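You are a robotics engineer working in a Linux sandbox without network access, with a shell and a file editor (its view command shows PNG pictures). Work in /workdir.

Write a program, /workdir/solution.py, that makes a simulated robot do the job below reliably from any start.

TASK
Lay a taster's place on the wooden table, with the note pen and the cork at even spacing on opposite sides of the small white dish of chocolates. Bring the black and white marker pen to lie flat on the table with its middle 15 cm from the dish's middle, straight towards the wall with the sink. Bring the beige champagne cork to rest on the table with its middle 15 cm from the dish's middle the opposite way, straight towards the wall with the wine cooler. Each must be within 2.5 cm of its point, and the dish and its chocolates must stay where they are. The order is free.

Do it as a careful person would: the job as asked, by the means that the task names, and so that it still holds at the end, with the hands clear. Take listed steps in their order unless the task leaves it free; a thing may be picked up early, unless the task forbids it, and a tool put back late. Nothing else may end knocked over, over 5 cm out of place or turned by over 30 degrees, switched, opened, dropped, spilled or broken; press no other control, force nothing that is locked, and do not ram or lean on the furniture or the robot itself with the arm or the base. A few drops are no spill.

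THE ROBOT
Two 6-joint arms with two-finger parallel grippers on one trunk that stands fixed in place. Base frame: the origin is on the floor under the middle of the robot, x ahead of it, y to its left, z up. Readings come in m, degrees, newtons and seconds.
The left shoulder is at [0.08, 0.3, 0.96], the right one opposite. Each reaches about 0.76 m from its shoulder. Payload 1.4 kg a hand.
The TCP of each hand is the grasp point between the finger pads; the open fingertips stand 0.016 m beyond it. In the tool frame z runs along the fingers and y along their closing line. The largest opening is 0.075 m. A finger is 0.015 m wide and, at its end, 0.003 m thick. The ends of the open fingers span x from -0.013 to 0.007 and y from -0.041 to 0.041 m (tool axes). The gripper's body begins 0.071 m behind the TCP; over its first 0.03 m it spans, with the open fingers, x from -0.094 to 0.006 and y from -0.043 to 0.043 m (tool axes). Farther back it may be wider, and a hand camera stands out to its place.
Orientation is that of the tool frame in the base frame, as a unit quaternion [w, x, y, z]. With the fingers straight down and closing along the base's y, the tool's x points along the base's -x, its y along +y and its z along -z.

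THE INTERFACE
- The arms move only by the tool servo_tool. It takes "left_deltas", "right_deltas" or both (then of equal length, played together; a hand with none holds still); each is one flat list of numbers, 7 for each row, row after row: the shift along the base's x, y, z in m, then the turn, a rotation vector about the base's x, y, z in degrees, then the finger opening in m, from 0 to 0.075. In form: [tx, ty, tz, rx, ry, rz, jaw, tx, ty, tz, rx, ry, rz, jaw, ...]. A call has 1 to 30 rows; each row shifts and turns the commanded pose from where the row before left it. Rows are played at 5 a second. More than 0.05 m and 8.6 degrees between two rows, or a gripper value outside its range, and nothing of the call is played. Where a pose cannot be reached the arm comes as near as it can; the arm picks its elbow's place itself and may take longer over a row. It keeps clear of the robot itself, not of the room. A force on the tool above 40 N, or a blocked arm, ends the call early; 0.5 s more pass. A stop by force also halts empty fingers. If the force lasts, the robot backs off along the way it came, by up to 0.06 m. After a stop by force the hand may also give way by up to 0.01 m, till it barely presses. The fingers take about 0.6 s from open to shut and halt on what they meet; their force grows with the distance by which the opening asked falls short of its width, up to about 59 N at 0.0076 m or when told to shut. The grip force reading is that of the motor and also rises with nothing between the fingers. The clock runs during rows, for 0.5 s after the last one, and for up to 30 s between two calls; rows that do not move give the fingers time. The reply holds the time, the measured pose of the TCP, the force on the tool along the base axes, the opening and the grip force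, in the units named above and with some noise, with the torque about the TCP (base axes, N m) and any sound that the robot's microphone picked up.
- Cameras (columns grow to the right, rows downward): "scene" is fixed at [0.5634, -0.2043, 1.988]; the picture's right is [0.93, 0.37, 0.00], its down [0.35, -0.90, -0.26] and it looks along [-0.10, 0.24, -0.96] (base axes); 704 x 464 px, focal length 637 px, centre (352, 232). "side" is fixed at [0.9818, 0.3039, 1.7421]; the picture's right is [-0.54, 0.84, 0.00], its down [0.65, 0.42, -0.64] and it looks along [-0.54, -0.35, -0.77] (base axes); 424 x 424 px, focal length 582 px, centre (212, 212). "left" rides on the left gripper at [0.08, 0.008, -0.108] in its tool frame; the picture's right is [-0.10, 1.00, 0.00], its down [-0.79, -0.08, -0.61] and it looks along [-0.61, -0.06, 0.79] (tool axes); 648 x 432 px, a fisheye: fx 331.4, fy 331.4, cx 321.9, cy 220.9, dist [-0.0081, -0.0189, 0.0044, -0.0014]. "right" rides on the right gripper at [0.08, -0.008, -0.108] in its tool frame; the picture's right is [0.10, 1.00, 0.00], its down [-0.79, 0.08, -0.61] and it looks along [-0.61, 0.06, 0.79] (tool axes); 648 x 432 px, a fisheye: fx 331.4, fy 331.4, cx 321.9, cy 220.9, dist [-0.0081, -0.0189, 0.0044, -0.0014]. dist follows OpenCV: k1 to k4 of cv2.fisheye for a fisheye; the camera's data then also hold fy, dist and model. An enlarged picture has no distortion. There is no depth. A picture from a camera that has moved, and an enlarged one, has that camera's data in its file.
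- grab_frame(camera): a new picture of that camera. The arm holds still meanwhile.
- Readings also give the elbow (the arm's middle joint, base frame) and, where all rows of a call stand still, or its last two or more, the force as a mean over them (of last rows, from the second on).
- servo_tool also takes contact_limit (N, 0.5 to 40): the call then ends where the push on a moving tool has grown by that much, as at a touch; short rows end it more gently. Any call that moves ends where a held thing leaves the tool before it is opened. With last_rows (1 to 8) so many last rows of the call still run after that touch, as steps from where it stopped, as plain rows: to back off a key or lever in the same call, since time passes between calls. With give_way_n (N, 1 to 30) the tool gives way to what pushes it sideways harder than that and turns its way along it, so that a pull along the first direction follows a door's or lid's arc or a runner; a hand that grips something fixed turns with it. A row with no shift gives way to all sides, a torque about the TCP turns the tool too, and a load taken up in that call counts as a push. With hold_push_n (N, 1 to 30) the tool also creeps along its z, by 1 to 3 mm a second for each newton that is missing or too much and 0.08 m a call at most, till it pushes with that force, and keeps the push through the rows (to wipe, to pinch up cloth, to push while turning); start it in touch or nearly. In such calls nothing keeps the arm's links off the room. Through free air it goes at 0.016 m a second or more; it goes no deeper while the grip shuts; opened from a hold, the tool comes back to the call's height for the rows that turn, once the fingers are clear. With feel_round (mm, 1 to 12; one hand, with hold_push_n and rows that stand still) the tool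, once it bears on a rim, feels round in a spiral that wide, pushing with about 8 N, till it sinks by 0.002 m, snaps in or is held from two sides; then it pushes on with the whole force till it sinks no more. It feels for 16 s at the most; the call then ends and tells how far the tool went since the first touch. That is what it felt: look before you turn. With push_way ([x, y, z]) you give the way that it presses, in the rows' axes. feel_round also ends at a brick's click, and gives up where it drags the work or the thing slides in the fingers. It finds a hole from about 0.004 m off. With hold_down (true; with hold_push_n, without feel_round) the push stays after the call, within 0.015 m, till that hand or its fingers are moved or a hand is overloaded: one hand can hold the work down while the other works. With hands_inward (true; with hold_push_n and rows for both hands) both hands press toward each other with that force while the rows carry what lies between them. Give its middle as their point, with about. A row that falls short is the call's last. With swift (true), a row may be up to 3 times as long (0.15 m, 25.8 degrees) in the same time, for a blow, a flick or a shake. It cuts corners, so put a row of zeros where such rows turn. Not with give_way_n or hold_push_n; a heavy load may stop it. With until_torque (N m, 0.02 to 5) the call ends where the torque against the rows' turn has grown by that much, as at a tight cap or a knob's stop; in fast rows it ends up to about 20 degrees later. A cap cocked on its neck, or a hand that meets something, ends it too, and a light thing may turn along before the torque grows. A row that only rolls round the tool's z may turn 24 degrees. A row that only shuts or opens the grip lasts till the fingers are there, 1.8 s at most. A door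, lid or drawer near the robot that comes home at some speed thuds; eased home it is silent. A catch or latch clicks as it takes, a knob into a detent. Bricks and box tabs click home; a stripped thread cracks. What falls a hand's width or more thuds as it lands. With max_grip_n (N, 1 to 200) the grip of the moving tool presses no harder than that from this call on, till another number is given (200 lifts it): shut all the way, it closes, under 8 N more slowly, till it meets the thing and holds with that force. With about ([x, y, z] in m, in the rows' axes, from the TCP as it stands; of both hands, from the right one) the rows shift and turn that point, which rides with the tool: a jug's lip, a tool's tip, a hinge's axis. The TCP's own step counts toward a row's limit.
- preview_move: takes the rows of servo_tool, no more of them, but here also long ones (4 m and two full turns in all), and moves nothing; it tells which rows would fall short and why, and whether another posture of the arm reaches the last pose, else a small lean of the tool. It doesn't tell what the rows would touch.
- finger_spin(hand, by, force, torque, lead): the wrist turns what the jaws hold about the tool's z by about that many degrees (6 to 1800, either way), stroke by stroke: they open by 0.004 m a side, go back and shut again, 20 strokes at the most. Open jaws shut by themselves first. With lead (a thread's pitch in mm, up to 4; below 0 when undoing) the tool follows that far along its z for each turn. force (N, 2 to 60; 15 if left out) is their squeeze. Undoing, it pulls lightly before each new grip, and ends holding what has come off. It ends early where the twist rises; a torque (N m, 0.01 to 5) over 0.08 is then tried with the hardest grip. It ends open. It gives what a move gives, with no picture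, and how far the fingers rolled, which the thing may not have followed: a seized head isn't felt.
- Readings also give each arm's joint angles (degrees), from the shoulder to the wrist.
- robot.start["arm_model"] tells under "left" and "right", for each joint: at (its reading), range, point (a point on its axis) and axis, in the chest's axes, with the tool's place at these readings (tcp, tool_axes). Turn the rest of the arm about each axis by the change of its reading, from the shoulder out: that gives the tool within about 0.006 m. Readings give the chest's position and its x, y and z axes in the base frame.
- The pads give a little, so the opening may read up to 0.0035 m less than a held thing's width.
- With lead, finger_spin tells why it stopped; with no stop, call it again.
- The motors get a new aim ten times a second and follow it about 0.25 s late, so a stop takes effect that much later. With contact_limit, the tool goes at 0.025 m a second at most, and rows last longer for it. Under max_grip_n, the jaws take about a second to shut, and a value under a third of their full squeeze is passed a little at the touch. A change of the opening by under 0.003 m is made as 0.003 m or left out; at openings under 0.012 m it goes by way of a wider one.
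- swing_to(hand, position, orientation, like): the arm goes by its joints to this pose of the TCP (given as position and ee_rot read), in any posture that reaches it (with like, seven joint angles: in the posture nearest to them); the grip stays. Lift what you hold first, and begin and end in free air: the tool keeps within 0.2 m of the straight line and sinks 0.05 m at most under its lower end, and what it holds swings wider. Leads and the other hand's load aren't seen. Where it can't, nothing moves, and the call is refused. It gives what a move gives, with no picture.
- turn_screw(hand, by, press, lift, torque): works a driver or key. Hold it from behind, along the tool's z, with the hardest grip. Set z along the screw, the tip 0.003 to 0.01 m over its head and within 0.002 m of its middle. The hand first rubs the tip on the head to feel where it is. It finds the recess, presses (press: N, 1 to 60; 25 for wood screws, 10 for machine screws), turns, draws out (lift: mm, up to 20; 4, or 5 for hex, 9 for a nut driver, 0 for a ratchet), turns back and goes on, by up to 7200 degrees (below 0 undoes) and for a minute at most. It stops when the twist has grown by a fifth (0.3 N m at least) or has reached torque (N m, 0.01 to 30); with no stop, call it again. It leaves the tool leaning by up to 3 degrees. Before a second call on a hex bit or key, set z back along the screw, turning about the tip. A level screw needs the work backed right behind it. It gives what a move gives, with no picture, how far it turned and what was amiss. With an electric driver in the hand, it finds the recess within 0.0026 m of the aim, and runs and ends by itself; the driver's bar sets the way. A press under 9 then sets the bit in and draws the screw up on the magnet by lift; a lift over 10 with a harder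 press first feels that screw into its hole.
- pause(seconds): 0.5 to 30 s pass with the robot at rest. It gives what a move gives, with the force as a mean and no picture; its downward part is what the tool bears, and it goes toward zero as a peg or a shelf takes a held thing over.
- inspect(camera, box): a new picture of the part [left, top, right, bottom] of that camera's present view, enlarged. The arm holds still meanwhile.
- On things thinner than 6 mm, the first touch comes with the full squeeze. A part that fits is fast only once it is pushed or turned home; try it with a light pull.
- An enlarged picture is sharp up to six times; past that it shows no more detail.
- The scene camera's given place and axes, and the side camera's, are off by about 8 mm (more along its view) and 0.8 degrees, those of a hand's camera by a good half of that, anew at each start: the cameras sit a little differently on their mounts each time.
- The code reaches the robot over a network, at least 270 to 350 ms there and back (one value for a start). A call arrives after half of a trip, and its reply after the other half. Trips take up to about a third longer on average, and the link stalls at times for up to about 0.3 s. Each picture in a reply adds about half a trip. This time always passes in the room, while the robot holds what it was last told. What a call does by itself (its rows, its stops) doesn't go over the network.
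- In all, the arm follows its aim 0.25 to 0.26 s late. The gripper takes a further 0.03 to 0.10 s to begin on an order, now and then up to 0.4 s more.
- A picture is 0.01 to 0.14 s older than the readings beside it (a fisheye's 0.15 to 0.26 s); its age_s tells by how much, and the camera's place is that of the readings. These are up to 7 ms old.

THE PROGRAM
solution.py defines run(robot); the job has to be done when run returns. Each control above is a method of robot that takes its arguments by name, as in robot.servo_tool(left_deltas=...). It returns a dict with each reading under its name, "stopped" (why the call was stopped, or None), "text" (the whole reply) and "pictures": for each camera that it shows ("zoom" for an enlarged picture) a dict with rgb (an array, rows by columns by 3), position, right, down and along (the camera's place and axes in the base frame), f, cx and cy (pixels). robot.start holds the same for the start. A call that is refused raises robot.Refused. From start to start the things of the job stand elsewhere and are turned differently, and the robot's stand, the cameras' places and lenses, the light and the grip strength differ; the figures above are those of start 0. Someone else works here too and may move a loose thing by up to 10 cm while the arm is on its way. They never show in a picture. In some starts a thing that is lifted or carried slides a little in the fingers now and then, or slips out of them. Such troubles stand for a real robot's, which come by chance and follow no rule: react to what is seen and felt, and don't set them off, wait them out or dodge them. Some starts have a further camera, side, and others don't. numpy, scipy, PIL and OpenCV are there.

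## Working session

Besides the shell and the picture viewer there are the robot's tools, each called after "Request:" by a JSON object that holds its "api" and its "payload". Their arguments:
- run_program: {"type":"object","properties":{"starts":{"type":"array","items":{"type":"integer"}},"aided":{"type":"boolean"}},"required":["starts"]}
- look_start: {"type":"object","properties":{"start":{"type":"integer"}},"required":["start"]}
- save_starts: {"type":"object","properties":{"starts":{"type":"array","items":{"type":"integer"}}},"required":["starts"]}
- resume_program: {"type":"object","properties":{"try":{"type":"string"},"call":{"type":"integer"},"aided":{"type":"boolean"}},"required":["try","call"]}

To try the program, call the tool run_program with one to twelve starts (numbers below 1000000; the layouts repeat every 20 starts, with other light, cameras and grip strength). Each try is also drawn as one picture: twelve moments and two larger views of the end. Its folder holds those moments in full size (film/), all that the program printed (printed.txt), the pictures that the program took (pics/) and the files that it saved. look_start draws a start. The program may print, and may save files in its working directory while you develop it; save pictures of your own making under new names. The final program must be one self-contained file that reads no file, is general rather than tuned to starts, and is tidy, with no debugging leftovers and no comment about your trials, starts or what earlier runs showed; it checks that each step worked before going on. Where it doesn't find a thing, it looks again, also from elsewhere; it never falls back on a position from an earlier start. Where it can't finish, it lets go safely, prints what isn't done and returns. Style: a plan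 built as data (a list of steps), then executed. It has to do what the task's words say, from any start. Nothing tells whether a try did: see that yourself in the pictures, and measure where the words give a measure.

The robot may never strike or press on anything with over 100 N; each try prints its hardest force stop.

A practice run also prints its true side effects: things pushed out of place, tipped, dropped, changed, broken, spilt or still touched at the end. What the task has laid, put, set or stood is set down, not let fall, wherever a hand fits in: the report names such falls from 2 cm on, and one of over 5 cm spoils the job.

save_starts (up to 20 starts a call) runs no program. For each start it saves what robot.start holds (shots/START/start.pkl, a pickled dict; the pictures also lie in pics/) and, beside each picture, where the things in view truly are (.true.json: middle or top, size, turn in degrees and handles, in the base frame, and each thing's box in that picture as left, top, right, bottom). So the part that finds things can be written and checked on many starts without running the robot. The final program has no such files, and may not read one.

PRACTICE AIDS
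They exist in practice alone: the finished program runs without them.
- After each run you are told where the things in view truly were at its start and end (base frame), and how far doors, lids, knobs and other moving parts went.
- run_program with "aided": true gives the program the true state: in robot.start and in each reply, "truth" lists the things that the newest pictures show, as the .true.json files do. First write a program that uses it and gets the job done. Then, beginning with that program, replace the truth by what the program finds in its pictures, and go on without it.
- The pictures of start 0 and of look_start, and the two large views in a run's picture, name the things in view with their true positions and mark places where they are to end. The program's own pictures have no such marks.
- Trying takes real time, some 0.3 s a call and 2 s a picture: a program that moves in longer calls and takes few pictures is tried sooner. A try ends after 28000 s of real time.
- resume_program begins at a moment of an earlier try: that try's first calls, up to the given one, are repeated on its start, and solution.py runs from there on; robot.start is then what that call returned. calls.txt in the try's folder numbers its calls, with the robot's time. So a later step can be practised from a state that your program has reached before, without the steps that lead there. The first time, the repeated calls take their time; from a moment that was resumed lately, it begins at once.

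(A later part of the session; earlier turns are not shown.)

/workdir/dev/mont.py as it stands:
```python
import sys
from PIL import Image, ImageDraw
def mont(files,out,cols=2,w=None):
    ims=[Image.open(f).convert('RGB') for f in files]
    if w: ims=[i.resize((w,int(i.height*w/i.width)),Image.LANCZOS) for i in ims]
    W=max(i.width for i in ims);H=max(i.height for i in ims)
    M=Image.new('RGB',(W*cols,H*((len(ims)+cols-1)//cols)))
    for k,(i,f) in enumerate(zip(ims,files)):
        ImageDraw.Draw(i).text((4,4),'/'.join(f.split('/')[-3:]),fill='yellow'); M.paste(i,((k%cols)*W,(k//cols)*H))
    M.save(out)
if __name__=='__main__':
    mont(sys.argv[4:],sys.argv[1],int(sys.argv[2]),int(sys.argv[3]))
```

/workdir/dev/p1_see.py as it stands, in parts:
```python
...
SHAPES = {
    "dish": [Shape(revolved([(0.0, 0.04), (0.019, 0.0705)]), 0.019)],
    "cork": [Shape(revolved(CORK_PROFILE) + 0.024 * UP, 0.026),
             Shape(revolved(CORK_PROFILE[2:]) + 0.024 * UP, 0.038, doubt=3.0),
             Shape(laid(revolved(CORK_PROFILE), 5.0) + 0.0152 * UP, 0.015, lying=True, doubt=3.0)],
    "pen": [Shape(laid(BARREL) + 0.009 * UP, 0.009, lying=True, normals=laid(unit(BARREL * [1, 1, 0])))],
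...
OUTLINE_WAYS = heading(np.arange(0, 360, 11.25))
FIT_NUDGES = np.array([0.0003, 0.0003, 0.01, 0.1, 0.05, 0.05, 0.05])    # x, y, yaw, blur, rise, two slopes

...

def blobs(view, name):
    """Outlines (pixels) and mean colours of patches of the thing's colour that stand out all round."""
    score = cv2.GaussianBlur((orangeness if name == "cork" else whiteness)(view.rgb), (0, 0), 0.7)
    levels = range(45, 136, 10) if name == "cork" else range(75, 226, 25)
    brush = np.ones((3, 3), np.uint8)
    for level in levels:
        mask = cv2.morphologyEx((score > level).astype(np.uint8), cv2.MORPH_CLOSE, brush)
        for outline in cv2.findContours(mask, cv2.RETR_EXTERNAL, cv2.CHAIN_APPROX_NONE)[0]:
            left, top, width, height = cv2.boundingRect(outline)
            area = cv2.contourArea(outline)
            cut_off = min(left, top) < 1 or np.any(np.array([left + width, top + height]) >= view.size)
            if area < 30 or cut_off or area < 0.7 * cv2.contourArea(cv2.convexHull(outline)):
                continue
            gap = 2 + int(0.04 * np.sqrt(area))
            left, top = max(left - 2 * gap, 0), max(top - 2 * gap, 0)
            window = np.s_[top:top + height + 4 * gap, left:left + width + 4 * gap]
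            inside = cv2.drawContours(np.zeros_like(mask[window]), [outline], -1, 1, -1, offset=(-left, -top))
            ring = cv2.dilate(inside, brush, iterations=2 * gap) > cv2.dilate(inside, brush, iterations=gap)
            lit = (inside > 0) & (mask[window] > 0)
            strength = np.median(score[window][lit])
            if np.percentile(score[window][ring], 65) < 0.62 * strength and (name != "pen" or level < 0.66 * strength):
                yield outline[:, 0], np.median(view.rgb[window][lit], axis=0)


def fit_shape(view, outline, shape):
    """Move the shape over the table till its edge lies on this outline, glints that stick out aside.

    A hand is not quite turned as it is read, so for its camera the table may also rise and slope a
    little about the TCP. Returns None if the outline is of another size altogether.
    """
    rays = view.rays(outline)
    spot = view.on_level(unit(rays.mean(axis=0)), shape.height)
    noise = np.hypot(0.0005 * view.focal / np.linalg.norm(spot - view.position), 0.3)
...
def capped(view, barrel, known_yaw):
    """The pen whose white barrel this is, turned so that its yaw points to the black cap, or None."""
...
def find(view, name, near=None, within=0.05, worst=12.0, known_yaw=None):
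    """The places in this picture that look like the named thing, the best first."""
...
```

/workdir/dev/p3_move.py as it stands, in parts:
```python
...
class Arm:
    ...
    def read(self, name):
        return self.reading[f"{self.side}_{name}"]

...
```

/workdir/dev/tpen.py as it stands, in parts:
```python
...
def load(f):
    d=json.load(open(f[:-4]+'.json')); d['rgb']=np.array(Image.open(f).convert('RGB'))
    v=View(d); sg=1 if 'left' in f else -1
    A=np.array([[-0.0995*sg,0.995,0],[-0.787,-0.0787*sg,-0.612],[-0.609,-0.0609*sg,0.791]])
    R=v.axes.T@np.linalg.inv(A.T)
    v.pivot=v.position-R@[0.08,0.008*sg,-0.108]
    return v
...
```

```bash
cd /workdir && cat dev/p4_job.py dev/p9_debug.py dev/build.sh; cat /tmp/fing2.py; cat dev/tpen.py dev/tsee.py
```

```text
# --------------------------------------------------------------------------------------- the job

HALF_SIZE = {"dish": 0.075, "pen": 0.07, "cork": 0.025}
HELD_WIDTH = {"pen": (0.011, 0.026), "cork": (0.017, 0.052)}
GRIP_FORCE = 30
PARK_SWING = 45.0
MOST_TRIES = 7


class Job:
    def __init__(self, robot):
        self.robot = robot
        self.arms = {side: Arm(robot, side) for side in SHOULDER_AXIS}
        self.fixed = {name: View(robot.start["pictures"][name]) for name in ("scene", "side")
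                      if name in robot.start["pictures"]}
        self.things = None                  # as the fixed cameras see them; None when out of date
        self.clutter = np.zeros((0, 2))
        self.bias = np.zeros(2)             # from the fixed cameras' places to the arms' readings
        self.tries = dict.fromkeys(GOAL_FROM_DISH, 0)
        self.name = self.transfer = self.sight = None

    # Looking

    def picture(self, camera, box=None):
        pivot = self.arms[camera].pose[:3] if camera in self.arms else None
        if box is None:
            return View(self.robot.grab_frame(camera=camera)["pictures"][camera], pivot)
        return View(self.robot.inspect(camera=camera, box=box)["pictures"]["zoom"], pivot)

    def look_closely(self, camera, view, name, near, within):
        """The thing in an enlarged picture of the part of this view round `near`, or None."""
        ring = near + (HALF_SIZE[name] + within + 0.01) * heading(np.arange(0, 360, 20))
        pixels = view.pixels(np.concatenate([np.column_stack([ring, np.full(len(ring), TABLE_Z + height)])
                                             for height in (-0.01, 0.055)]))
        low, high = np.maximum(pixels.min(axis=0), 0), np.minimum(pixels.max(axis=0), view.size)
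        if np.any(high - low < 16):
            return None
        zoom = self.picture(camera, [int(edge) for edge in (*low, *high)])
        return next(iter(find(zoom, name, near, within)), None)

    def look_for(self, camera, view, name):
        for candidate in find(view, name, worst=30)[:4]:
            sight = self.look_closely(camera, view, name, candidate.xy, 0.025)
            if sight:
                return sight
        return None

    def vantages(self):
        """Cameras to look through, the arms being moved in between for other views."""
        yield from self.fixed
        for swing in (85, 10):
            for side, arm in self.arms.items():
                arm.cruise(aloft(side, swing))
            yield from self.fixed
        for side, arm in self.arms.items():
            for swing in (20, -10, -40):
                arm.travel(aloft(side, swing, z=1.11))
                yield side
            arm.cruise(aloft(side, PARK_SWING))

    def survey(self):
        """Find the three things, unless nothing has been handled since they were last seen."""
        if self.things is not None:
            return
        things = {}
        for camera in self.vantages():
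            view = self.picture(camera)
            seen = {name: sight for name in SHAPES if (sight := self.look_for(camera, view, name))}
            shifts = [things[name].xy - seen[name].xy for name in seen if name in things]
            shift = np.median(shifts, axis=0) if shifts else 0
            things = {**{name: replace(sight, xy=sight.xy + shift, rise=0.0) for name, sight in seen.items()}, **things}
            if camera == "scene" and "dish" in seen:
                self.clutter = clutter_in(view, things)
            if len(things) == len(SHAPES):
                break
        self.things = things
        self.park()

    def miss(self, name):
        """How far the thing is from its point; infinite if that can't be seen."""
        if name not in self.things or "dish" not in self.things:
            return np.inf
        return np.linalg.norm(self.things[name].xy - self.things["dish"].xy - GOAL_FROM_DISH[name])

    def look_from_hand(self, within):
        """See the thing in work from the hand's camera; it has to lie much as it was last seen."""
        last = self.sight
        for _ in range(2):
            for sight in find(self.picture(self.transfer.side), self.name, last.xy, within, known_yaw=last.yaw):
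                sight.yaw = sight.yaw if sight.lying else last.yaw
                if sight.lying == last.lying and abs(wrap(sight.yaw - last.yaw)) < 25:
                    self.sight = sight
                    return sight.xy - last.xy
        raise Trouble(f"the hand's camera doesn't show the {self.name} as it was seen before")

    # The steps of one transfer

    @property
    def arm(self):
        return self.arms[self.transfer.side]

    def plan(self, sides, held_by=None):
        things = {name: replace(thing, xy=thing.xy + self.bias) for name, thing in self.things.items()}
        transfer = plan_transfer(self.name, {**things, self.name: self.sight}, self.clutter + self.bias, sides, held_by)
        if transfer is None:
            raise Trouble(f"there is no clear way to take the {self.name} to its point")
        self.transfer = transfer

    def choose_grip(self):
        thing = self.things[self.name]
        self.sight = replace(thing, xy=thing.xy + self.bias)
        self.plan(list(self.arms))

    def hover(self):
        self.arm.jaw = self.transfer.grip.opening
        self.arm.cruise(hovers(self.sight, self.transfer.grip.pose(self.sight))[0])

    def register(self):
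        """See the thing from the hand, tie the fixed cameras' places to the arm's, and plan again."""
        shift = self.look_from_hand(0.06)
        fresh = self.look_closely("scene", self.fixed["scene"], self.name, self.sight.xy - self.bias, 0.045)
        if fresh is None and np.linalg.norm(shift) > 0.03 and self.tries[self.name] % 2:
            raise Trouble(f"the {self.name} is not where it was seen")
        self.bias = self.sight.xy - (fresh or self.things[self.name]).xy
        self.plan([self.transfer.side])

    def home_in(self):
        """From the near hover, look and correct till the fingers are in line with the thing."""
        for _ in range(4):
            self.arm.go(hovers(self.sight, self.transfer.grip.pose(self.sight))[1])
            shift = self.look_from_hand(0.02)
            self.bias = self.bias + shift
            if np.linalg.norm(shift) < 0.01 and abs(shift @ heading(self.arm.pose[3] + 90)) < 0.005:
                return
        raise Trouble(f"the hand doesn't come in line with the {self.name}")

    def grasp(self):
        grip, arm = self.transfer.grip, self.arm
        pick = grip.pose(self.sight)
        if self.sight.lying:
            arm.go(hovers(self.sight, pick)[1])
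            arm.feel_down(pick[2])
        else:
            arm.go(pick, stride=0.012)
        narrowing = (grip.opening - 2 * SHAPES[self.name][0].height) / 2
        arm.set_jaw(0.0, narrowing * abs(np.sin(np.radians(grip.lean))), max_grip_n=GRIP_FORCE)
        self.check_hold()

    def check_hold(self):
        least, most = HELD_WIDTH[self.name]
        if not least < self.arm.read("gripper_width") < most:
            raise Trouble(f"the fingers stand {self.arm.read('gripper_width'):.3f} m apart: that is not the {self.name}")

    def lift(self):
        self.arm.go(shifted(self.transfer.grip.pose(self.sight), CARRY_LIFT), stride=0.012)
        self.check_hold()

    def carry(self):
        """Carry the thing to just over its point, as the dish now gives it."""
        dish = self.things["dish"]
        self.things["dish"] = self.look_closely("scene", self.fixed["scene"], "dish", dish.xy, 0.12) or dish
        self.plan([self.transfer.side], self.transfer.grip)
        self.arm.go(*self.transfer.route, stride=0.018)
        self.check_hold()

    def set_down(self):
        self.arm.feel_down(self.transfer.place[2])

    def let_go(self):
        self.arm.set_jaw(min(self.arm.read("gripper_width") + 0.024, WIDEST))
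        self.arm.travel(shifted(self.arm.pose, 0.05, 0.035), stride=0.012)

    # The steps of the plan

    def park(self):
        """Draw both hands up and back, out of the cameras' way."""
        for side, arm in self.arms.items():
            if not np.allclose(arm.aim, aloft(side, PARK_SWING)):
                arm.cruise(aloft(side, PARK_SWING))

    def recover(self):
        """After trouble: set down whatever is still held, and draw back."""
        if self.transfer and self.arm.jaw == 0:
            steps = [self.set_down, self.let_go] if self.arm.read("gripper_width") > 0.008 else [self.let_go]
            for step in steps:
                try:
                    step()
                except Trouble as trouble:
                    print(f"{self.name}: {trouble}")

    def bring(self, name):
        """Transfer the thing, again if need be, till it is seen at its point."""
        while self.tries[name] < MOST_TRIES:
            self.survey()
            if self.miss(name) < (GOOD_ENOUGH if self.tries[name] < 3 else 0.8 * TOLERANCE):
                return
            self.tries[name] += 1
            self.name, self.transfer = name, None
            if np.isinf(self.miss(name)):
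                self.things = None
                self.tries[name] += 2
                continue
            try:
                for step in TRANSFER:
                    step(self)
            except Trouble as trouble:
                print(f"{name}: {trouble}")
                self.recover()
            self.things = None
            self.park()

    def report(self):
        self.survey()
        for name in GOAL_FROM_DISH:
            miss = self.miss(name)
            if np.isinf(miss):
                print(f"Not done: the {name} or the dish can't be seen.")
            else:
                print(f"{'Done' if miss < TOLERANCE else 'Not done'}: the {name} is {100 * miss:.1f} cm from its point.")


TRANSFER = [Job.choose_grip, Job.hover, Job.register, Job.hover, Job.home_in, Job.grasp, Job.lift, Job.carry,
            Job.set_down, Job.let_go]

PLAN = [
    ("clear the view", Job.park, ()),
    ("place the cork", Job.bring, ("cork",)),
    ("place the pen", Job.bring, ("pen",)),
    ("check the cork", Job.bring, ("cork",)),
    ("check the pen", Job.bring, ("pen",)),
    ("report", Job.report, ()),
]


def run(robot):
    job = Job(robot)
    for title, step, arguments in PLAN:
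        try:
            step(job, *arguments)
        except (Trouble, robot.Refused) as trouble:
            print(f"Could not {title}: {trouble}")


# ---- development logging (not part of the final program)
def _f(a): return np.round(np.asarray(a, float), 4).tolist()
def _s(s): return None if s is None else f"xy{_f(s.xy)} yaw{s.yaw:.0f} {'lying' if s.lying else 'up'} rise{s.rise*1000:.0f} m{s.misfit:.1f}"
_play = Arm.play
def play(self, poses, **o):
    try: _play(self, poses, **o)
    finally:
        p = self.pose
        print(f"    t{self.reading['t']} {self.side[0]} n{len(poses)} at {_f(p[:3])} {np.round(p[3:],1).tolist()} lag {np.round((p-self.aim)[:3]*1000,1).tolist()} Fz {self.push} w {self.read('gripper_width')} g {self.read('grasp_force')}", self.reading['stopped'] or '', [l for l in self.reading['text'].split('\n') if not l.startswith(('left_','right_','t:','chest','left joints','right joints'))] or '')
Arm.play = play
_lc = Job.look_closely
def lc(self, camera, view, name, near, within):
    s = _lc(self, camera, view, name, near, within); print('   look', camera, name, 'near', _f(near), '->', _s(s), 'tcp', _f(self.arms[camera].pose[:3]) if camera in self.arms else ''); return s
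Job.look_closely = lc
_pt = plan_transfer
def plan_transfer(name, things, *a):
    t = _pt(name, things, *a); print('   plan', name, None if t is None else (t.side, t.grip, _f(t.place), len(t.route), round(t.cost, 1))); return t
def _w(f):
    def g(job): print('  step', f.__name__, job.name); return f(job)
    return g
TRANSFER = [_w(f) for f in TRANSFER]
_lh = Job.look_from_hand
def lh(self, within):
    try: return _lh(self, within)
    finally: print('   hand', self.name, _s(self.sight), 'bias', _f(self.bias))
Job.look_from_hand = lh
#!/bin/bash
cd /workdir/dev; cat p0_head.py p1_see.py p2_plan.py p3_move.py p4_job.py $@ > ../solution.py; python3 -c "import ast;ast.parse(open('/workdir/solution.py').read())"; wc -l ../solution.py
import sys,time,pickle; sys.path.insert(0,'/tmp')
from fing import *
FINGER_EDGE = np.array([(-0.030, 0.0375, -0.025), (-0.0045, 0.0375, 0.013), (0.007, 0.0375, 0.015),
                        (0.0065, 0.0402, 0.0155), (0.0065, 0.0452, -0.0115), (0.0065, 0.0605, -0.048)])
def mount_error(view, tool_axes, EDGE=FINGER_EDGE):
    corners = view.pivot + np.array([EDGE, EDGE * [1, -1, 1]]) @ tool_axes.T
    points, normals = [], []
    for a, b in zip(corners[:, :-1].reshape(-1, 3), corners[:, 1:].reshape(-1, 3)):
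        right, down = unit(view.pixels(b) - view.pixels(a))
        count = 2 + int(np.linalg.norm(b - a) / 0.005)
        points += list(np.linspace(a, b, count + 2)[1:-1])
        normals += [(down, -right)] * count
    points=np.array(points); normals=np.array(normals)
    best = np.zeros(3)
    for blur, step, span in ((1.6, 0.0008, 13), (0.9, 0.00025, 5)):
        picture = cv2.GaussianBlur(np.log(view.rgb + 10), (0, 0), blur)
        slopes = np.stack(np.gradient(picture, axis=(1, 0)), axis=-1)
        shifts = best + np.array(list(product(range(-span, span + 1), repeat=3))) * [step, step, 1.7 * step] @ view.axes
        pixels = np.rint(view.pixels(points - shifts[:, None])).astype(int)
        across = np.einsum("snck,nk->snc", slopes[pixels[..., 1], pixels[..., 0]], normals)
        score=np.tanh(np.linalg.norm(across, axis=-1) * blur / 0.08).mean(axis=1)
        best = shifts[np.argmax(score)]
    return best,score.max(),points
if __name__=='__main__':
  out=[]; M=Image.new('RGB',(1920,1200)); rec=[]
  for s in range(80):
    for k,sg in (('left',1),('right',-1)):
        f=f'shots/{s}/pics/000_{k}.png'; v=load(f); R=tool(v,sg); t=time.time()
        d,sc,P=mount_error(v,R); out.append([*(v.axes@d*1000),sc]); rec.append((sc,f,v.pixels(P-d)))
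  out=np.array(out); print(time.time()-t,'mean',out.mean(0),'std',out.std(0),'min',out.min(0),'max',out.max(0))
  order=list(np.argsort(out[:,3])[:14])+list(np.argsort(-np.abs(out[:,:3]/out[:,:3].std(0)).max(1))[:10])
  for i,j in enumerate(order):
    sc,f,px=rec[j]
    im=Image.fromarray((255*(np.array(Image.open(f).convert('RGB'))/255)**0.6).astype(np.uint8)); im=im.crop((130,140,530,330)).resize((480,228)); D=ImageDraw.Draw(im)
    for p in (px+.5-[130,140])*1.2: D.point(tuple(p),fill='red'); D.point((p[0]+1,p[1]),fill='red')
    D.text((2,2),f'{f[6:]} {out[j].round(1)} {sc:.2f}',fill='yellow'); M.paste(im.crop((0,0,480,200)),(480*(i%4),200*(i//4)))
  M.save('/tmp/a.png'); print(out[10])
import json, sys, numpy as np
from PIL import Image, ImageDraw
exec(''.join(open('/workdir/dev/'+f).read() for f in ['p0_head.py','p1_see.py']))
def load(f):
    d=json.load(open(f[:-4]+'.json')); d['rgb']=np.array(Image.open(f).convert('RGB'))
    v=View(d); sg=1 if 'left' in f else -1
    A=np.array([[-0.0995*sg,0.995,0],[-0.787,-0.0787*sg,-0.612],[-0.609,-0.0609*sg,0.791]])
    R=v.axes.T@np.linalg.inv(A.T)
    v.pivot=v.position-R@[0.08,0.008*sg,-0.108]
    return v
if __name__=='__main__':
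  M=Image.new('RGB',(4*480,2*480))
  for k,f in enumerate(sys.argv[1:]):
    v=load(f); print(f,'tcp',v.pivot.round(4))
    im=Image.open(f).convert('RGB'); S=3; im=im.resize((648*S,432*S),Image.BICUBIC); D=ImageDraw.Draw(im)
    best=None
    for o,c in blobs(v,'pen'):
        if o[:,1].min()>150 or not 230<o[:,0].mean()<420: continue
        s=fit_shape(v,o,SHAPES['pen'][0])
        if s:
            print('   ',len(o),c,(s.xy-0.0427*heading(s.yaw)).round(4),round(s.yaw,1),round(s.rise,4),round(s.misfit,1))
            for p in o: D.point(((p[0]+.5)*S,(p[1]+.5)*S),fill='red')
    M.paste(im.crop((240*S,10*S,400*S+ 0,170*S)),(480*(k%4),480*(k//4)))
  M.save('/tmp/a.png')
import pickle, json, sys, time, numpy as np
exec(open('/workdir/dev/p0_head.py').read()+open('/workdir/dev/p1_see.py').read())
N={'pen':'marker pen','cork':'champagne cork','dish':'small dish'}
cam=sys.argv[1]
rel=[]
for s in range(int(sys.argv[2]),int(sys.argv[3])):
    d=pickle.load(open(f'/workdir/shots/{s}/start.pkl','rb'))
    if cam not in d['pictures']: print(s,'no',cam); continue
    T={o['name']:o for o in json.load(open(f'/workdir/shots/{s}/pics/000_scene.true.json'))['things']}
    v=View(d['pictures'][cam]); line=f'{s:2d}'; t=time.time(); E={}
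    for n in N:
        f=find(v,n,worst=40); tr=np.array(T[N[n]]['centre'][:2])
        if not f: line+=f' | {n} NONE'; continue
        e=(f[0].xy-tr)*1000; E[n]=e
        line+=f' | {n} {e[0]:4.0f} {e[1]:4.0f} m{f[0].misfit:4.1f}'+(f' y{f[0].yaw:4.0f}' if f[0].lying else '')+''.join(f' [{g.misfit:.0f}]' for g in f[1:3])
    if len(E)==3: rel.append([*E['dish'],*(E['pen']-E['dish']),*(E['cork']-E['dish'])])
    print(line,f'{time.time()-t:.1f}s')
rel=np.array(rel); print('mean',rel.mean(0).round(1),'std',rel.std(0).round(1),'max',abs(rel).max(0).round(1))
```

```bash
cd /workdir && cat /tmp/fing.py | head -40; python3 dev/mont.py /tmp/a.png 3 648 runs/009_start6/pics/{047,053,072}_right.png runs/009_start3/pics/{018,067}_right.png runs/009_start3/pics/014_right.png 2>&1 | tail -3; ls runs/009_start3/pics | head -40
```

```text
import sys; sys.path.insert(0,'/workdir/dev')
from tpen import *
np.set_printoptions(precision=4,suppress=True,linewidth=150)
def tool(v,sg):
    A=np.array([[-0.0995*sg,0.995,0],[-0.787,-0.0787*sg,-0.612],[-0.609,-0.0609*sg,0.791]])
    return v.axes.T@np.linalg.inv(A.T)
if __name__=='__main__':
  for f,sg in (('shots/0/pics/000_left.png',1),('shots/9/pics/000_right.png',-1)):
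    v=load(f); R=tool(v,sg)
    g=cv2.GaussianBlur(v.rgb,(0,0),0.8); m=((g[...,2]+3)/(g[...,0]+3)>(0.88 if sg>0 else 0.76)).astype(np.uint8); m[315:]=0; m[:150]=0
    m=cv2.morphologyEx(m,cv2.MORPH_OPEN,np.ones((2,2)))
    cs=sorted(cv2.findContours(m,cv2.RETR_EXTERNAL,cv2.CHAIN_APPROX_NONE)[0],key=len)[-2:]
    cs=sorted(cs,key=lambda c:c[:,0,0].mean())
    tips=np.array([c[:,0][c[:,0,1]<=c[:,0,1].min()+1].mean(0)-[0,1] for c in cs])
    T=np.array([v.pivot+R@[0.007,y*0.039,0.016] for y in (-1,1)])
    d=least_squares(lambda d:(v.pixels(T-d)-tips).ravel(),np.zeros(3),x_scale=.001); print(f,'tips',tips.ravel(),'shift cam',v.axes@d.x,d.fun)
    o=R.T@(v.position+d.x-v.pivot)
    for c,y in zip(cs,(-1,1)):
        for p in cv2.approxPolyDP(c,1.3,True)[:,0]:
            r=R.T@v.rays(p)
            print(y,p,'on inner',o+r*(y*0.0375-o[1])/r[1],'on x',o+r*(0.0065-o[0])/r[0])
    fp = builtins.open(filename, "rb")
FileNotFoundError: [Errno 2] No such file or directory: 'runs/009_start3/pics/014_right.png'
000_left.json
000_left.png
000_right.json
000_right.png
000_scene.json
000_scene.png
000_side.json
000_side.png
004_scene.json
004_scene.png
005_zoom.json
005_zoom.png
006_zoom.json
006_zoom.png
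007_zoom.json
007_zoom.png
010_right.json
010_right.png
011_zoom.json
011_zoom.png
018_right.json
018_right.png
019_right.json
019_right.png
022_scene.json
022_scene.png
023_zoom.json
023_zoom.png
024_zoom.json
024_zoom.png
025_zoom.json
025_zoom.png
028_right.json
028_right.png
029_zoom.json
029_zoom.png
033_right.json
033_right.png
041_zoom.json
041_zoom.png
```

```bash
cd /workdir && python3 dev/mont.py /tmp/a.png 3 648 runs/009_start6/pics/{047,053,072}_right.png runs/009_start3/pics/{018,067,010}_right.png 2>&1 | tail -3
```

```text
(no output)
```

View /tmp/a.png

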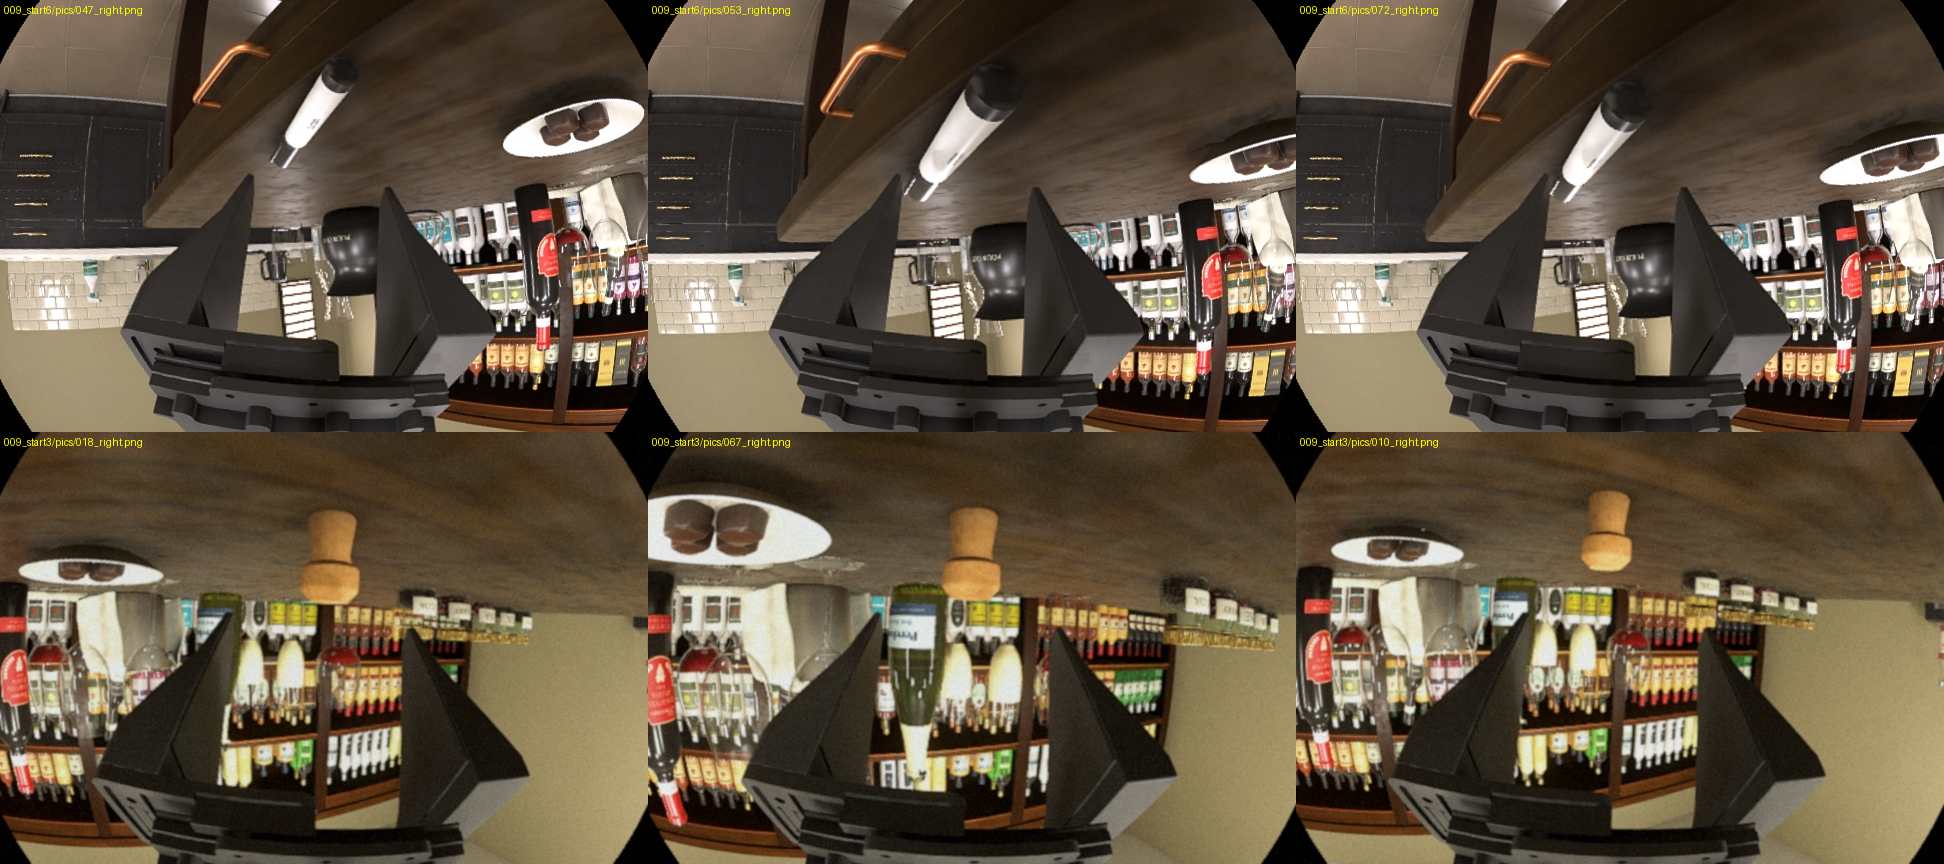

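```bash
cd /workdir && python3 - <<'E'
import re
p=open('dev/p1_see.py').read()
old=p[p.index('def blobs('):p.index('def fit_shape')]
new='''def masks(score, levels):
    """The score cut at each level: as it is, and with ever wider bridges between patches removed."""
    for level, bridge in product(levels, (1, 5, 15)):
        mask = cv2.morphologyEx((score > level).astype(np.uint8), cv2.MORPH_CLOSE, BRUSH)
        core = cv2.morphologyEx(mask, cv2.MORPH_OPEN, cv2.getStructuringElement(cv2.MORPH_ELLIPSE, (bridge, bridge)))
        yield level, mask & cv2.dilate(core, BRUSH, iterations=1 + bridge // 10)


def blobs(view, name):
    """Outlines (pixels) and colours of patches of the thing's colour that stand out all round."""
    score = cv2.GaussianBlur((orangeness if name == "cork" else whiteness)(view.rgb), (0, 0), 0.7)
    seen = set()
    for level, mask in masks(score, range(45, 136, 10) if name == "cork" else range(75, 226, 25)):
        for outline in cv2.findContours(mask, cv2.RETR_EXTERNAL, cv2.CHAIN_APPROX_NONE)[0]:
            left, top, width, height = box = cv2.boundingRect(outline)
            area = cv2.contourArea(outline)
            cut_off = min(left, top) < 1 or np.any(np.array([left + width, top + height]) >= view.size)
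            if area < 30 or cut_off or area < 0.7 * cv2.contourArea(cv2.convexHull(outline)) or (level, box) in seen:
                continue
            seen.add((level, box))
            gap = 2 + int(0.04 * np.sqrt(area))
            left, top = max(left - 2 * gap, 0), max(top - 2 * gap, 0)
            window = np.s_[top:top + height + 4 * gap, left:left + width + 4 * gap]
            inside = cv2.drawContours(np.zeros_like(mask[window]), [outline], -1, 1, -1, offset=(-left, -top))
            ring = cv2.dilate(inside, BRUSH, iterations=2 * gap) > cv2.dilate(inside, BRUSH, iterations=gap)
            lit = (inside > 0) & (mask[window] > 0)
            strength = np.median(score[window][lit])
            if np.percentile(score[window][ring], 65) < 0.62 * strength and (name != "pen" or level < 0.66 * strength):
                yield outline[:, 0], np.median(view.rgb[window][lit], axis=0)


'''
p=p.replace(old,new).replace('FIT_NUDGES =','BRUSH = np.ones((3, 3), np.uint8)\nFIT_NUDGES =')
open('dev/p1_see.py','w').write(p)
E
cat > dev/tall.py <<'E'
# run find on all hand pictures of given runs
import sys,glob,time; sys.path.insert(0,'/workdir/dev')
from tpen import *
for run in sys.argv[1:]:
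    for f in sorted(glob.glob(f'/workdir/runs/{run}/pics/*_left.png')+glob.glob(f'/workdir/runs/{run}/pics/*_right.png')):
        if '/000_' in f: continue
        v=load(f); line=f[14:]+f' tcp {v.pivot.round(3)}'; t=time.time()
        for n in ('pen','cork'):
            for s in find(v,n,v.pivot[:2],0.13,worst=40,known_yaw=-70)[:2]: line+=f' | {n} {s.xy.round(4)} y{s.yaw:.0f} {"L" if s.lying else "U"} r{s.rise*1000:.0f} m{s.misfit:.1f}'
        print(line,f'{time.time()-t:.1f}s')
E
python3 dev/tall.py 008_start0 009_start{1,2,3,4,5,6}
```

```text
008_start0/pics/010_left.png tcp [0.464 0.147 1.015] | cork [0.5279 0.1163] y150 U r12 m2.8 0.2s
008_start0/pics/016_left.png tcp [0.494 0.131 1.   ] | cork [0.5286 0.1148] y152 U r10 m3.0 | cork [0.5663 0.0985] y-79 U r-3 m17.1 0.4s
008_start0/pics/055_right.png tcp [ 0.5   -0.084  1.005] | pen [ 0.5391 -0.1379] y-69 L r-2 m1.5 0.2s
008_start0/pics/063_right.png tcp [ 0.539 -0.149  0.958] | pen [ 0.5457 -0.1464] y-69 L r-6 m1.3 0.2s
008_start0/pics/075_right.png tcp [ 0.502 -0.094  1.006] | pen [ 0.5379 -0.1398] y-69 L r-3 m1.1 0.3s
008_start0/pics/082_right.png tcp [ 0.533 -0.132  0.957] | pen [ 0.5427 -0.145 ] y-69 L r-5 m1.1 0.3s
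008_start0/pics/089_right.png tcp [ 0.527 -0.125  0.966] | pen [ 0.5424 -0.1422] y-69 L r-4 m1.5 0.2s
008_start0/pics/138_right.png tcp [ 0.601 -0.154  1.006] | pen [ 0.6795 -0.1262] y11 L r-3 m0.7 0.3s
009_start1/pics/010_left.png tcp [0.358 0.138 1.017] | cork [0.4135 0.1183] y154 U r1 m0.7 | cork [0.4357 0.0868] y151 U r-2 m10.3 0.6s
009_start1/pics/016_left.png tcp [0.389 0.135 0.989] | cork [0.4197 0.1131] y147 U r-1 m1.0 | cork [0.4935 0.0571] y179 L r3 m7.6 0.6s
009_start1/pics/047_right.png tcp [ 0.502 -0.159  1.001] | pen [ 0.5278 -0.2   ] y-70 L r-0 m0.9 0.3s
009_start1/pics/053_right.png tcp [ 0.528 -0.206  0.961] | pen [ 0.5307 -0.2053] y-70 L r-4 m0.6 0.3s
009_start2/pics/010_right.png tcp [ 0.337 -0.152  1.018] | cork [ 0.4057 -0.1311] y-155 U r1 m1.6 | cork [ 0.4282 -0.096 ] y-165 U r-3 m11.2 0.6s
009_start2/pics/015_right.png tcp [ 0.37  -0.149  0.992] | cork [ 0.4036 -0.1333] y-149 U r-2 m0.9 | cork [ 0.4353 -0.1121] y169 U r6 m11.0 0.6s
009_start2/pics/047_right.png tcp [ 0.439 -0.398  0.998] | pen [ 0.4665 -0.4462] y-70 L r2 m1.6 | pen [ 0.4771 -0.4819] y-69 L r-3 m28.3 0.2s
009_start2/pics/053_right.png tcp [ 0.465 -0.453  0.965] | pen [ 0.4656 -0.4512] y-71 L r-0 m0.9 0.2s
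009_start2/pics/080_right.png tcp [ 0.448 -0.402  0.999] | pen [ 0.4649 -0.4455] y-70 L r1 m1.1 | pen [ 0.4809 -0.4813] y-69 L r-3 m29.1 0.2s
009_start2/pics/085_right.png tcp [ 0.466 -0.449  0.96 ] | pen [ 0.4635 -0.4468] y-70 L r2 m1.2 0.2s
009_start3/pics/010_right.png tcp [ 0.496 -0.128  1.014] | cork [ 0.5636 -0.1055] y-151 U r3 m1.9 | cork [ 0.5899 -0.0909] y172 U r-7 m12.4 0.3s
009_start3/pics/018_right.png tcp [ 0.527 -0.123  0.992] | cork [ 0.5748 -0.0939] y-155 U r-0 m5.1 | cork [ 0.6172 -0.0666] y84 U r-18 m31.0 0.3s
009_start3/pics/019_right.png tcp [ 0.527 -0.123  0.992] | cork [ 0.5729 -0.0946] y-165 U r1 m5.1 | cork [ 0.6117 -0.0703] y109 U r-14 m24.4 0.3s
009_start3/pics/028_right.png tcp [ 0.492 -0.135  1.016] | cork [ 0.564  -0.1045] y-148 U r2 m2.7 | cork [ 0.5289 -0.135 ] y28 L r6 m28.2 0.3s
009_start3/pics/033_right.png tcp [ 0.522 -0.119  0.993] | cork [ 0.5594 -0.1024] y-156 U r2 m2.7 | cork [ 0.5856 -0.0852] y95 U r-2 m15.6 0.4s
009_start3/pics/062_right.png tcp [ 0.633 -0.131  1.025] | cork [ 0.6997 -0.1119] y-160 U r4 m1.4 | cork [ 0.6764 -0.1365] y22 L r9 m35.3 0.3s
009_start3/pics/067_right.png tcp [ 0.666 -0.123  0.995] | cork [ 0.7327 -0.0997] y141 U r-4 m7.7 | cork [ 0.7663 -0.0871] y139 U r-11 m11.3 0.3s
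009_start3/pics/069_right.png tcp [ 0.666 -0.123  0.995] | cork [ 0.7306 -0.0995] y158 U r-5 m8.0 | cork [ 0.774  -0.0848] y137 U r-0 m12.7 0.3s
009_start3/pics/078_right.png tcp [ 0.422 -0.334  0.998] | pen [ 0.4548 -0.4041] y-70 L r0 m3.0 | pen [ 0.475  -0.4331] y-68 L r5 m30.2 0.2s
009_start3/pics/083_right.png tcp [ 0.444 -0.37   0.964] | pen [ 0.4577 -0.4103] y-70 L r1 m3.6 0.2s
009_start4/pics/010_left.png tcp [0.479 0.072 1.012] | cork [0.5274 0.047 ] y148 U r13 m3.8 0.3s
009_start4/pics/015_left.png tcp [0.499 0.059 1.003] | cork [0.5331 0.0449] y150 U r11 m2.5 | cork [0.5553 0.0211] y123 U r16 m17.6 0.3s
009_start4/pics/046_right.png tcp [ 0.514 -0.186  0.999] | pen [ 0.5496 -0.2459] y-70 L r2 m1.4 | pen [ 0.5728 -0.2833] y-66 L r-2 m28.6 0.3s
009_start4/pics/051_right.png tcp [ 0.544 -0.239  0.964] | pen [ 0.5484 -0.2488] y-71 L r3 m0.7 0.3s
009_start5/pics/010_left.png tcp [0.293 0.227 1.016] | cork [0.3502 0.2421] y173 U r3 m0.7 | cork [0.3887 0.2679] y137 U r-1 m13.8 0.4s
009_start5/pics/016_left.png tcp [0.324 0.26  0.991] | cork [0.3615 0.2438] y141 U r3 m0.7 | cork [0.3974 0.215 ] y162 U r1 m8.1 0.4s
009_start5/pics/019_left.png tcp [0.331 0.263 0.992] | cork [0.3629 0.2441] y141 U r4 m1.3 | cork [0.4392 0.1942] y178 L r3 m8.3 0.5s
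009_start5/pics/034_left.png tcp [0.363 0.258 0.998] | cork [0.4092 0.2224] y-32 L r1 m3.5 | cork [0.448  0.2067] y98 U r-9 m5.3 0.5s
009_start5/pics/039_left.png tcp [0.405 0.228 0.961] | cork [0.408  0.2233] y-31 L r2 m3.2 0.3s
009_start5/pics/083_left.png tcp [0.418 0.054 1.   ] | pen [ 0.4518 -0.0204] y-68 L r4 m3.3 0.2s
009_start5/pics/088_left.png tcp [0.437 0.005 0.963] | pen [ 0.4501 -0.0342] y-68 L r1 m6.0 0.1s
009_start6/pics/010_left.png tcp [0.511 0.271 1.013] | cork [0.5742 0.2601] y170 U r4 m0.8 | cork [0.6111 0.2542] y168 U r-1 m8.3 0.4s
009_start6/pics/018_left.png tcp [0.545 0.265 0.996] | cork [0.5784 0.2582] y166 U r3 m0.8 | cork [0.6249 0.2503] y169 U r-5 m11.8 0.4s
009_start6/pics/047_right.png tcp [ 0.472 -0.079  1.005] | pen [ 0.5249 -0.1407] y-71 L r1 m1.4 0.2s
009_start6/pics/053_right.png tcp [ 0.509 -0.117  0.969] 0.1s
009_start6/pics/054_right.png tcp [ 0.509 -0.117  0.969] | pen [ 0.5285 -0.1524] y-72 L r1 m3.7 0.1s
009_start6/pics/065_right.png tcp [ 0.481 -0.077  1.006] | pen [ 0.5252 -0.1379] y-71 L r3 m1.7 | pen [ 0.5514 -0.1762] y-66 L r0 m26.6 0.2s
009_start6/pics/072_right.png tcp [ 0.503 -0.102  0.972] 0.1s
009_start6/pics/073_right.png tcp [ 0.503 -0.102  0.972] 0.1s
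009_start6/pics/084_right.png tcp [ 0.482 -0.073  1.004] | pen [ 0.5239 -0.1378] y-71 L r2 m1.4 | pen [ 0.5462 -0.1721] y-66 L r-0 m27.5 0.2s
009_start6/pics/090_right.png tcp [ 0.508 -0.105  0.968] 0.1s
009_start6/pics/091_right.png tcp [ 0.508 -0.105  0.968] 0.1s
009_start6/pics/102_right.png tcp [ 0.481 -0.066  1.004] | pen [ 0.5224 -0.1384] y-71 L r2 m1.0 | pen [ 0.5448 -0.1699] y-67 L r-1 m27.6 0.2s
009_start6/pics/107_right.png tcp [ 0.508 -0.106  0.969] 0.1s
009_start6/pics/108_right.png tcp [ 0.508 -0.106  0.969] 0.1s
009_start6/pics/120_right.png tcp [ 0.482 -0.067  1.004] | pen [ 0.522  -0.1392] y-71 L r1 m1.1 0.2s
009_start6/pics/126_right.png tcp [ 0.508 -0.108  0.97 ] 0.1s
009_start6/pics/127_right.png tcp [ 0.508 -0.108  0.97 ] 0.1s
009_start6/pics/138_right.png tcp [ 0.483 -0.068  1.002] | pen [ 0.525  -0.1409] y-71 L r0 m2.0 0.1s
009_start6/pics/144_right.png tcp [ 0.507 -0.107  0.971] 0.1s
009_start6/pics/145_right.png tcp [ 0.507 -0.107  0.971] | pen [ 0.5257 -0.1498] y-71 L r1 m3.9 0.1s
009_start6/pics/155_right.png tcp [ 0.482 -0.068  1.001] | pen [ 0.5212 -0.1413] y-71 L r1 m1.6 0.1s
009_start6/pics/161_right.png tcp [ 0.509 -0.107  0.968] | pen [ 0.5553 -0.198 ] y-55 L r16 m13.9 0.1s
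009_start6/pics/162_right.png tcp [ 0.509 -0.107  0.968] | pen [ 0.5289 -0.1548] y-72 L r-1 m3.6 0.1s
```

```bash
cd /workdir && cat > /tmp/dbg.py <<'E'
import sys; sys.path.insert(0,'/workdir/dev')
from tpen import *
f=sys.argv[1]; v=load(f); name=sys.argv[2]
score = cv2.GaussianBlur((orangeness if name == "cork" else whiteness)(v.rgb), (0, 0), 0.7)
ims=[]
for level,m in masks(score, range(45, 136, 10) if name == "cork" else range(75, 226, 25)):
    ims.append(m[30:230,220:420]*255)
ims=ims[:18]
M=np.vstack([np.hstack(ims[i::3]) for i in range(3)])
M=np.hstack([np.dstack([M]*3),cv2.resize(v.rgb[30:230,220:420].astype(np.uint8),(600,600),interpolation=cv2.INTER_NEAREST)])
Image.fromarray(M).save('/tmp/a.png')
for o,c in blobs(v,name):
    if 230<o[:,0].mean()<420 and o[:,1].mean()<200:
        for sh in SHAPES[name]:
            s=fit_shape(v,o,sh); print(cv2.boundingRect(o),c,s, s and name=='pen' and capped(v,s,-70))
E
python3 /tmp/dbg.py runs/009_start6/pics/072_right.png pen
```

```text
(263, 113, 70, 129) [181. 170. 163.] None None
(266, 110, 69, 98) [229. 221. 214.] None None
(266, 114, 65, 94) [229. 222. 215.] None None
```

View /tmp/a.png

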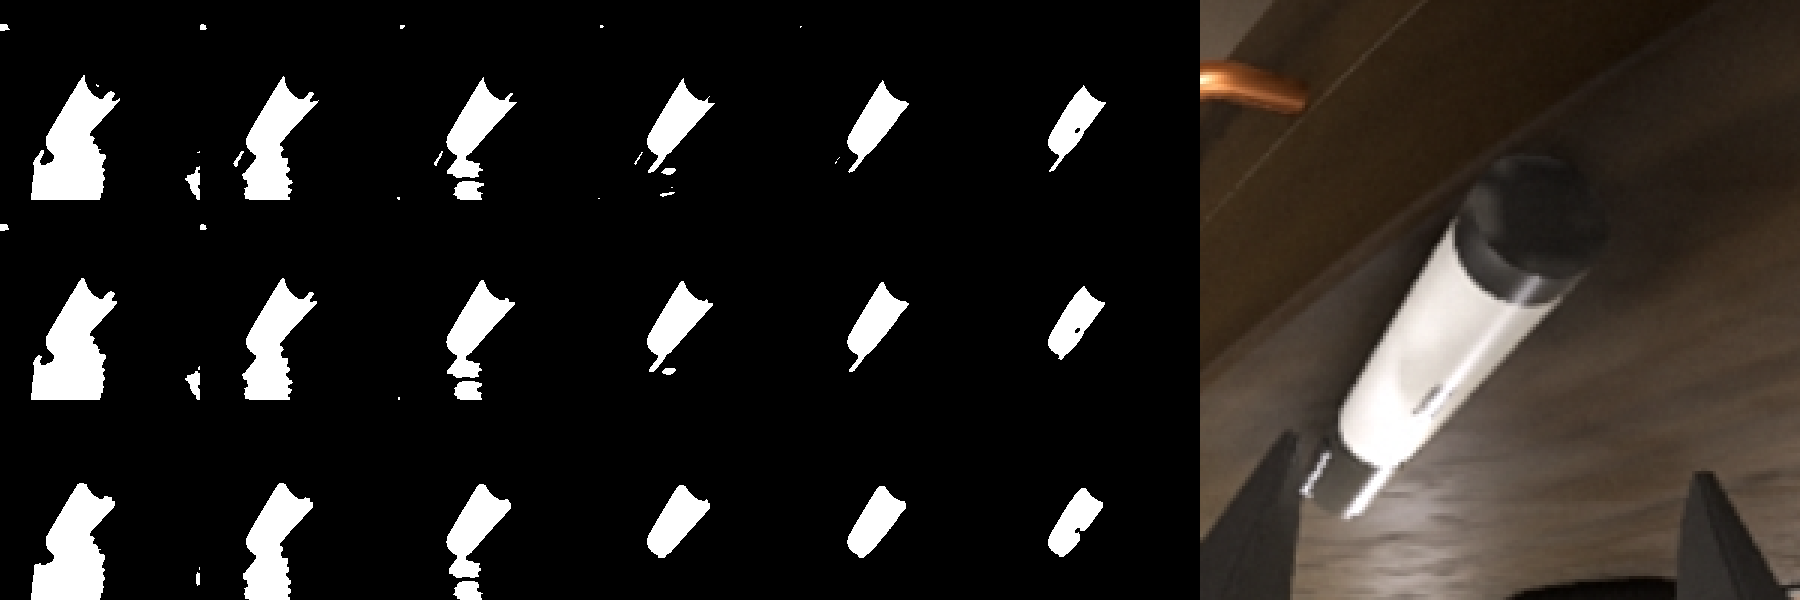

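```bash
cd /workdir && sed -i 's/level < 0.66 \* strength/level < 0.8 * strength/' dev/p1_see.py && python3 dev/tall.py 008_start0 009_start{1,2,3,4,5,6} | grep -v '| cork' | cut -c1-110
```

```text
008_start0/pics/055_right.png tcp [ 0.5   -0.084  1.005] | pen [ 0.5391 -0.1379] y-69 L r-2 m1.5 0.3s
008_start0/pics/063_right.png tcp [ 0.539 -0.149  0.958] | pen [ 0.5457 -0.1464] y-69 L r-6 m1.3 0.3s
008_start0/pics/075_right.png tcp [ 0.502 -0.094  1.006] | pen [ 0.5379 -0.1398] y-69 L r-3 m1.1 0.3s
008_start0/pics/082_right.png tcp [ 0.533 -0.132  0.957] | pen [ 0.5427 -0.145 ] y-69 L r-5 m1.1 0.3s
008_start0/pics/089_right.png tcp [ 0.527 -0.125  0.966] | pen [ 0.5424 -0.1422] y-69 L r-4 m1.5 0.3s
008_start0/pics/138_right.png tcp [ 0.601 -0.154  1.006] | pen [ 0.6795 -0.1262] y11 L r-3 m0.7 0.3s
009_start1/pics/047_right.png tcp [ 0.502 -0.159  1.001] | pen [ 0.5278 -0.2   ] y-70 L r-0 m0.9 0.3s
009_start1/pics/053_right.png tcp [ 0.528 -0.206  0.961] | pen [ 0.5307 -0.2053] y-70 L r-4 m0.6 0.3s
009_start2/pics/047_right.png tcp [ 0.439 -0.398  0.998] | pen [ 0.4665 -0.4462] y-70 L r2 m1.6 | pen [ 0.4771
009_start2/pics/053_right.png tcp [ 0.465 -0.453  0.965] | pen [ 0.4656 -0.4512] y-71 L r-0 m0.9 0.3s
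009_start2/pics/080_right.png tcp [ 0.448 -0.402  0.999] | pen [ 0.4649 -0.4455] y-70 L r1 m1.1 | pen [ 0.4809
009_start2/pics/085_right.png tcp [ 0.466 -0.449  0.96 ] | pen [ 0.4635 -0.4468] y-70 L r2 m1.2 0.2s
009_start3/pics/078_right.png tcp [ 0.422 -0.334  0.998] | pen [ 0.4548 -0.4041] y-70 L r0 m3.0 | pen [ 0.4731
009_start3/pics/083_right.png tcp [ 0.444 -0.37   0.964] | pen [ 0.4577 -0.4103] y-70 L r1 m3.6 | pen [ 0.4751
009_start4/pics/046_right.png tcp [ 0.514 -0.186  0.999] | pen [ 0.5488 -0.2472] y-70 L r2 m1.0 | pen [ 0.5728
009_start4/pics/051_right.png tcp [ 0.544 -0.239  0.964] | pen [ 0.5486 -0.2507] y-71 L r2 m0.5 0.4s
009_start5/pics/083_left.png tcp [0.418 0.054 1.   ] | pen [ 0.4518 -0.0204] y-68 L r4 m3.3 0.2s
009_start5/pics/088_left.png tcp [0.437 0.005 0.963] | pen [ 0.4501 -0.0342] y-68 L r1 m6.0 | pen [ 0.4684 -0.
009_start6/pics/047_right.png tcp [ 0.472 -0.079  1.005] | pen [ 0.5249 -0.1407] y-71 L r1 m1.4 0.2s
009_start6/pics/053_right.png tcp [ 0.509 -0.117  0.969] | pen [ 0.526  -0.1503] y-72 L r2 m2.4 | pen [ 0.5638
009_start6/pics/054_right.png tcp [ 0.509 -0.117  0.969] | pen [ 0.5275 -0.1538] y-72 L r-0 m3.0 0.2s
009_start6/pics/065_right.png tcp [ 0.481 -0.077  1.006] | pen [ 0.5252 -0.1379] y-71 L r3 m1.7 | pen [ 0.5575
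009_start6/pics/072_right.png tcp [ 0.503 -0.102  0.972] | pen [ 0.5317 -0.158 ] y-72 L r-3 m4.1 | pen [ 0.555
009_start6/pics/073_right.png tcp [ 0.503 -0.102  0.972] | pen [ 0.531  -0.1556] y-71 L r-2 m3.1 | pen [ 0.552
009_start6/pics/084_right.png tcp [ 0.482 -0.073  1.004] | pen [ 0.5202 -0.1391] y-71 L r2 m1.3 | pen [ 0.5432
009_start6/pics/090_right.png tcp [ 0.508 -0.105  0.968] | pen [ 0.532  -0.1598] y-72 L r-3 m4.4 | pen [ 0.554
009_start6/pics/091_right.png tcp [ 0.508 -0.105  0.968] | pen [ 0.5297 -0.1575] y-72 L r-2 m4.3 0.1s
009_start6/pics/102_right.png tcp [ 0.481 -0.066  1.004] | pen [ 0.5224 -0.1384] y-71 L r2 m1.0 | pen [ 0.5398
009_start6/pics/107_right.png tcp [ 0.508 -0.106  0.969] | pen [ 0.5278 -0.1506] y-71 L r1 m2.4 | pen [ 0.5597
009_start6/pics/108_right.png tcp [ 0.508 -0.106  0.969] | pen [ 0.5274 -0.1532] y-71 L r0 m2.3 | pen [ 0.5488
009_start6/pics/120_right.png tcp [ 0.482 -0.067  1.004] | pen [ 0.522  -0.1392] y-71 L r1 m1.1 0.2s
009_start6/pics/126_right.png tcp [ 0.508 -0.108  0.97 ] | pen [ 0.5291 -0.1508] y-71 L r1 m3.6 | pen [ 0.5468
009_start6/pics/127_right.png tcp [ 0.508 -0.108  0.97 ] | pen [ 0.5299 -0.1549] y-72 L r-2 m3.6 | pen [ 0.561
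009_start6/pics/138_right.png tcp [ 0.483 -0.068  1.002] | pen [ 0.5223 -0.1407] y-71 L r1 m0.8 | pen [ 0.5506
009_start6/pics/144_right.png tcp [ 0.507 -0.107  0.971] | pen [ 0.5263 -0.1526] y-72 L r-1 m2.6 | pen [ 0.565
009_start6/pics/145_right.png tcp [ 0.507 -0.107  0.971] | pen [ 0.5257 -0.1498] y-71 L r1 m3.9 | pen [ 0.5662
009_start6/pics/155_right.png tcp [ 0.482 -0.068  1.001] | pen [ 0.5236 -0.1408] y-71 L r1 m1.3 0.2s
009_start6/pics/161_right.png tcp [ 0.509 -0.107  0.968] | pen [ 0.5277 -0.152 ] y-72 L r0 m4.1 | pen [ 0.5553
009_start6/pics/162_right.png tcp [ 0.509 -0.107  0.968] | pen [ 0.5289 -0.1548] y-72 L r-1 m3.6 0.2s
```

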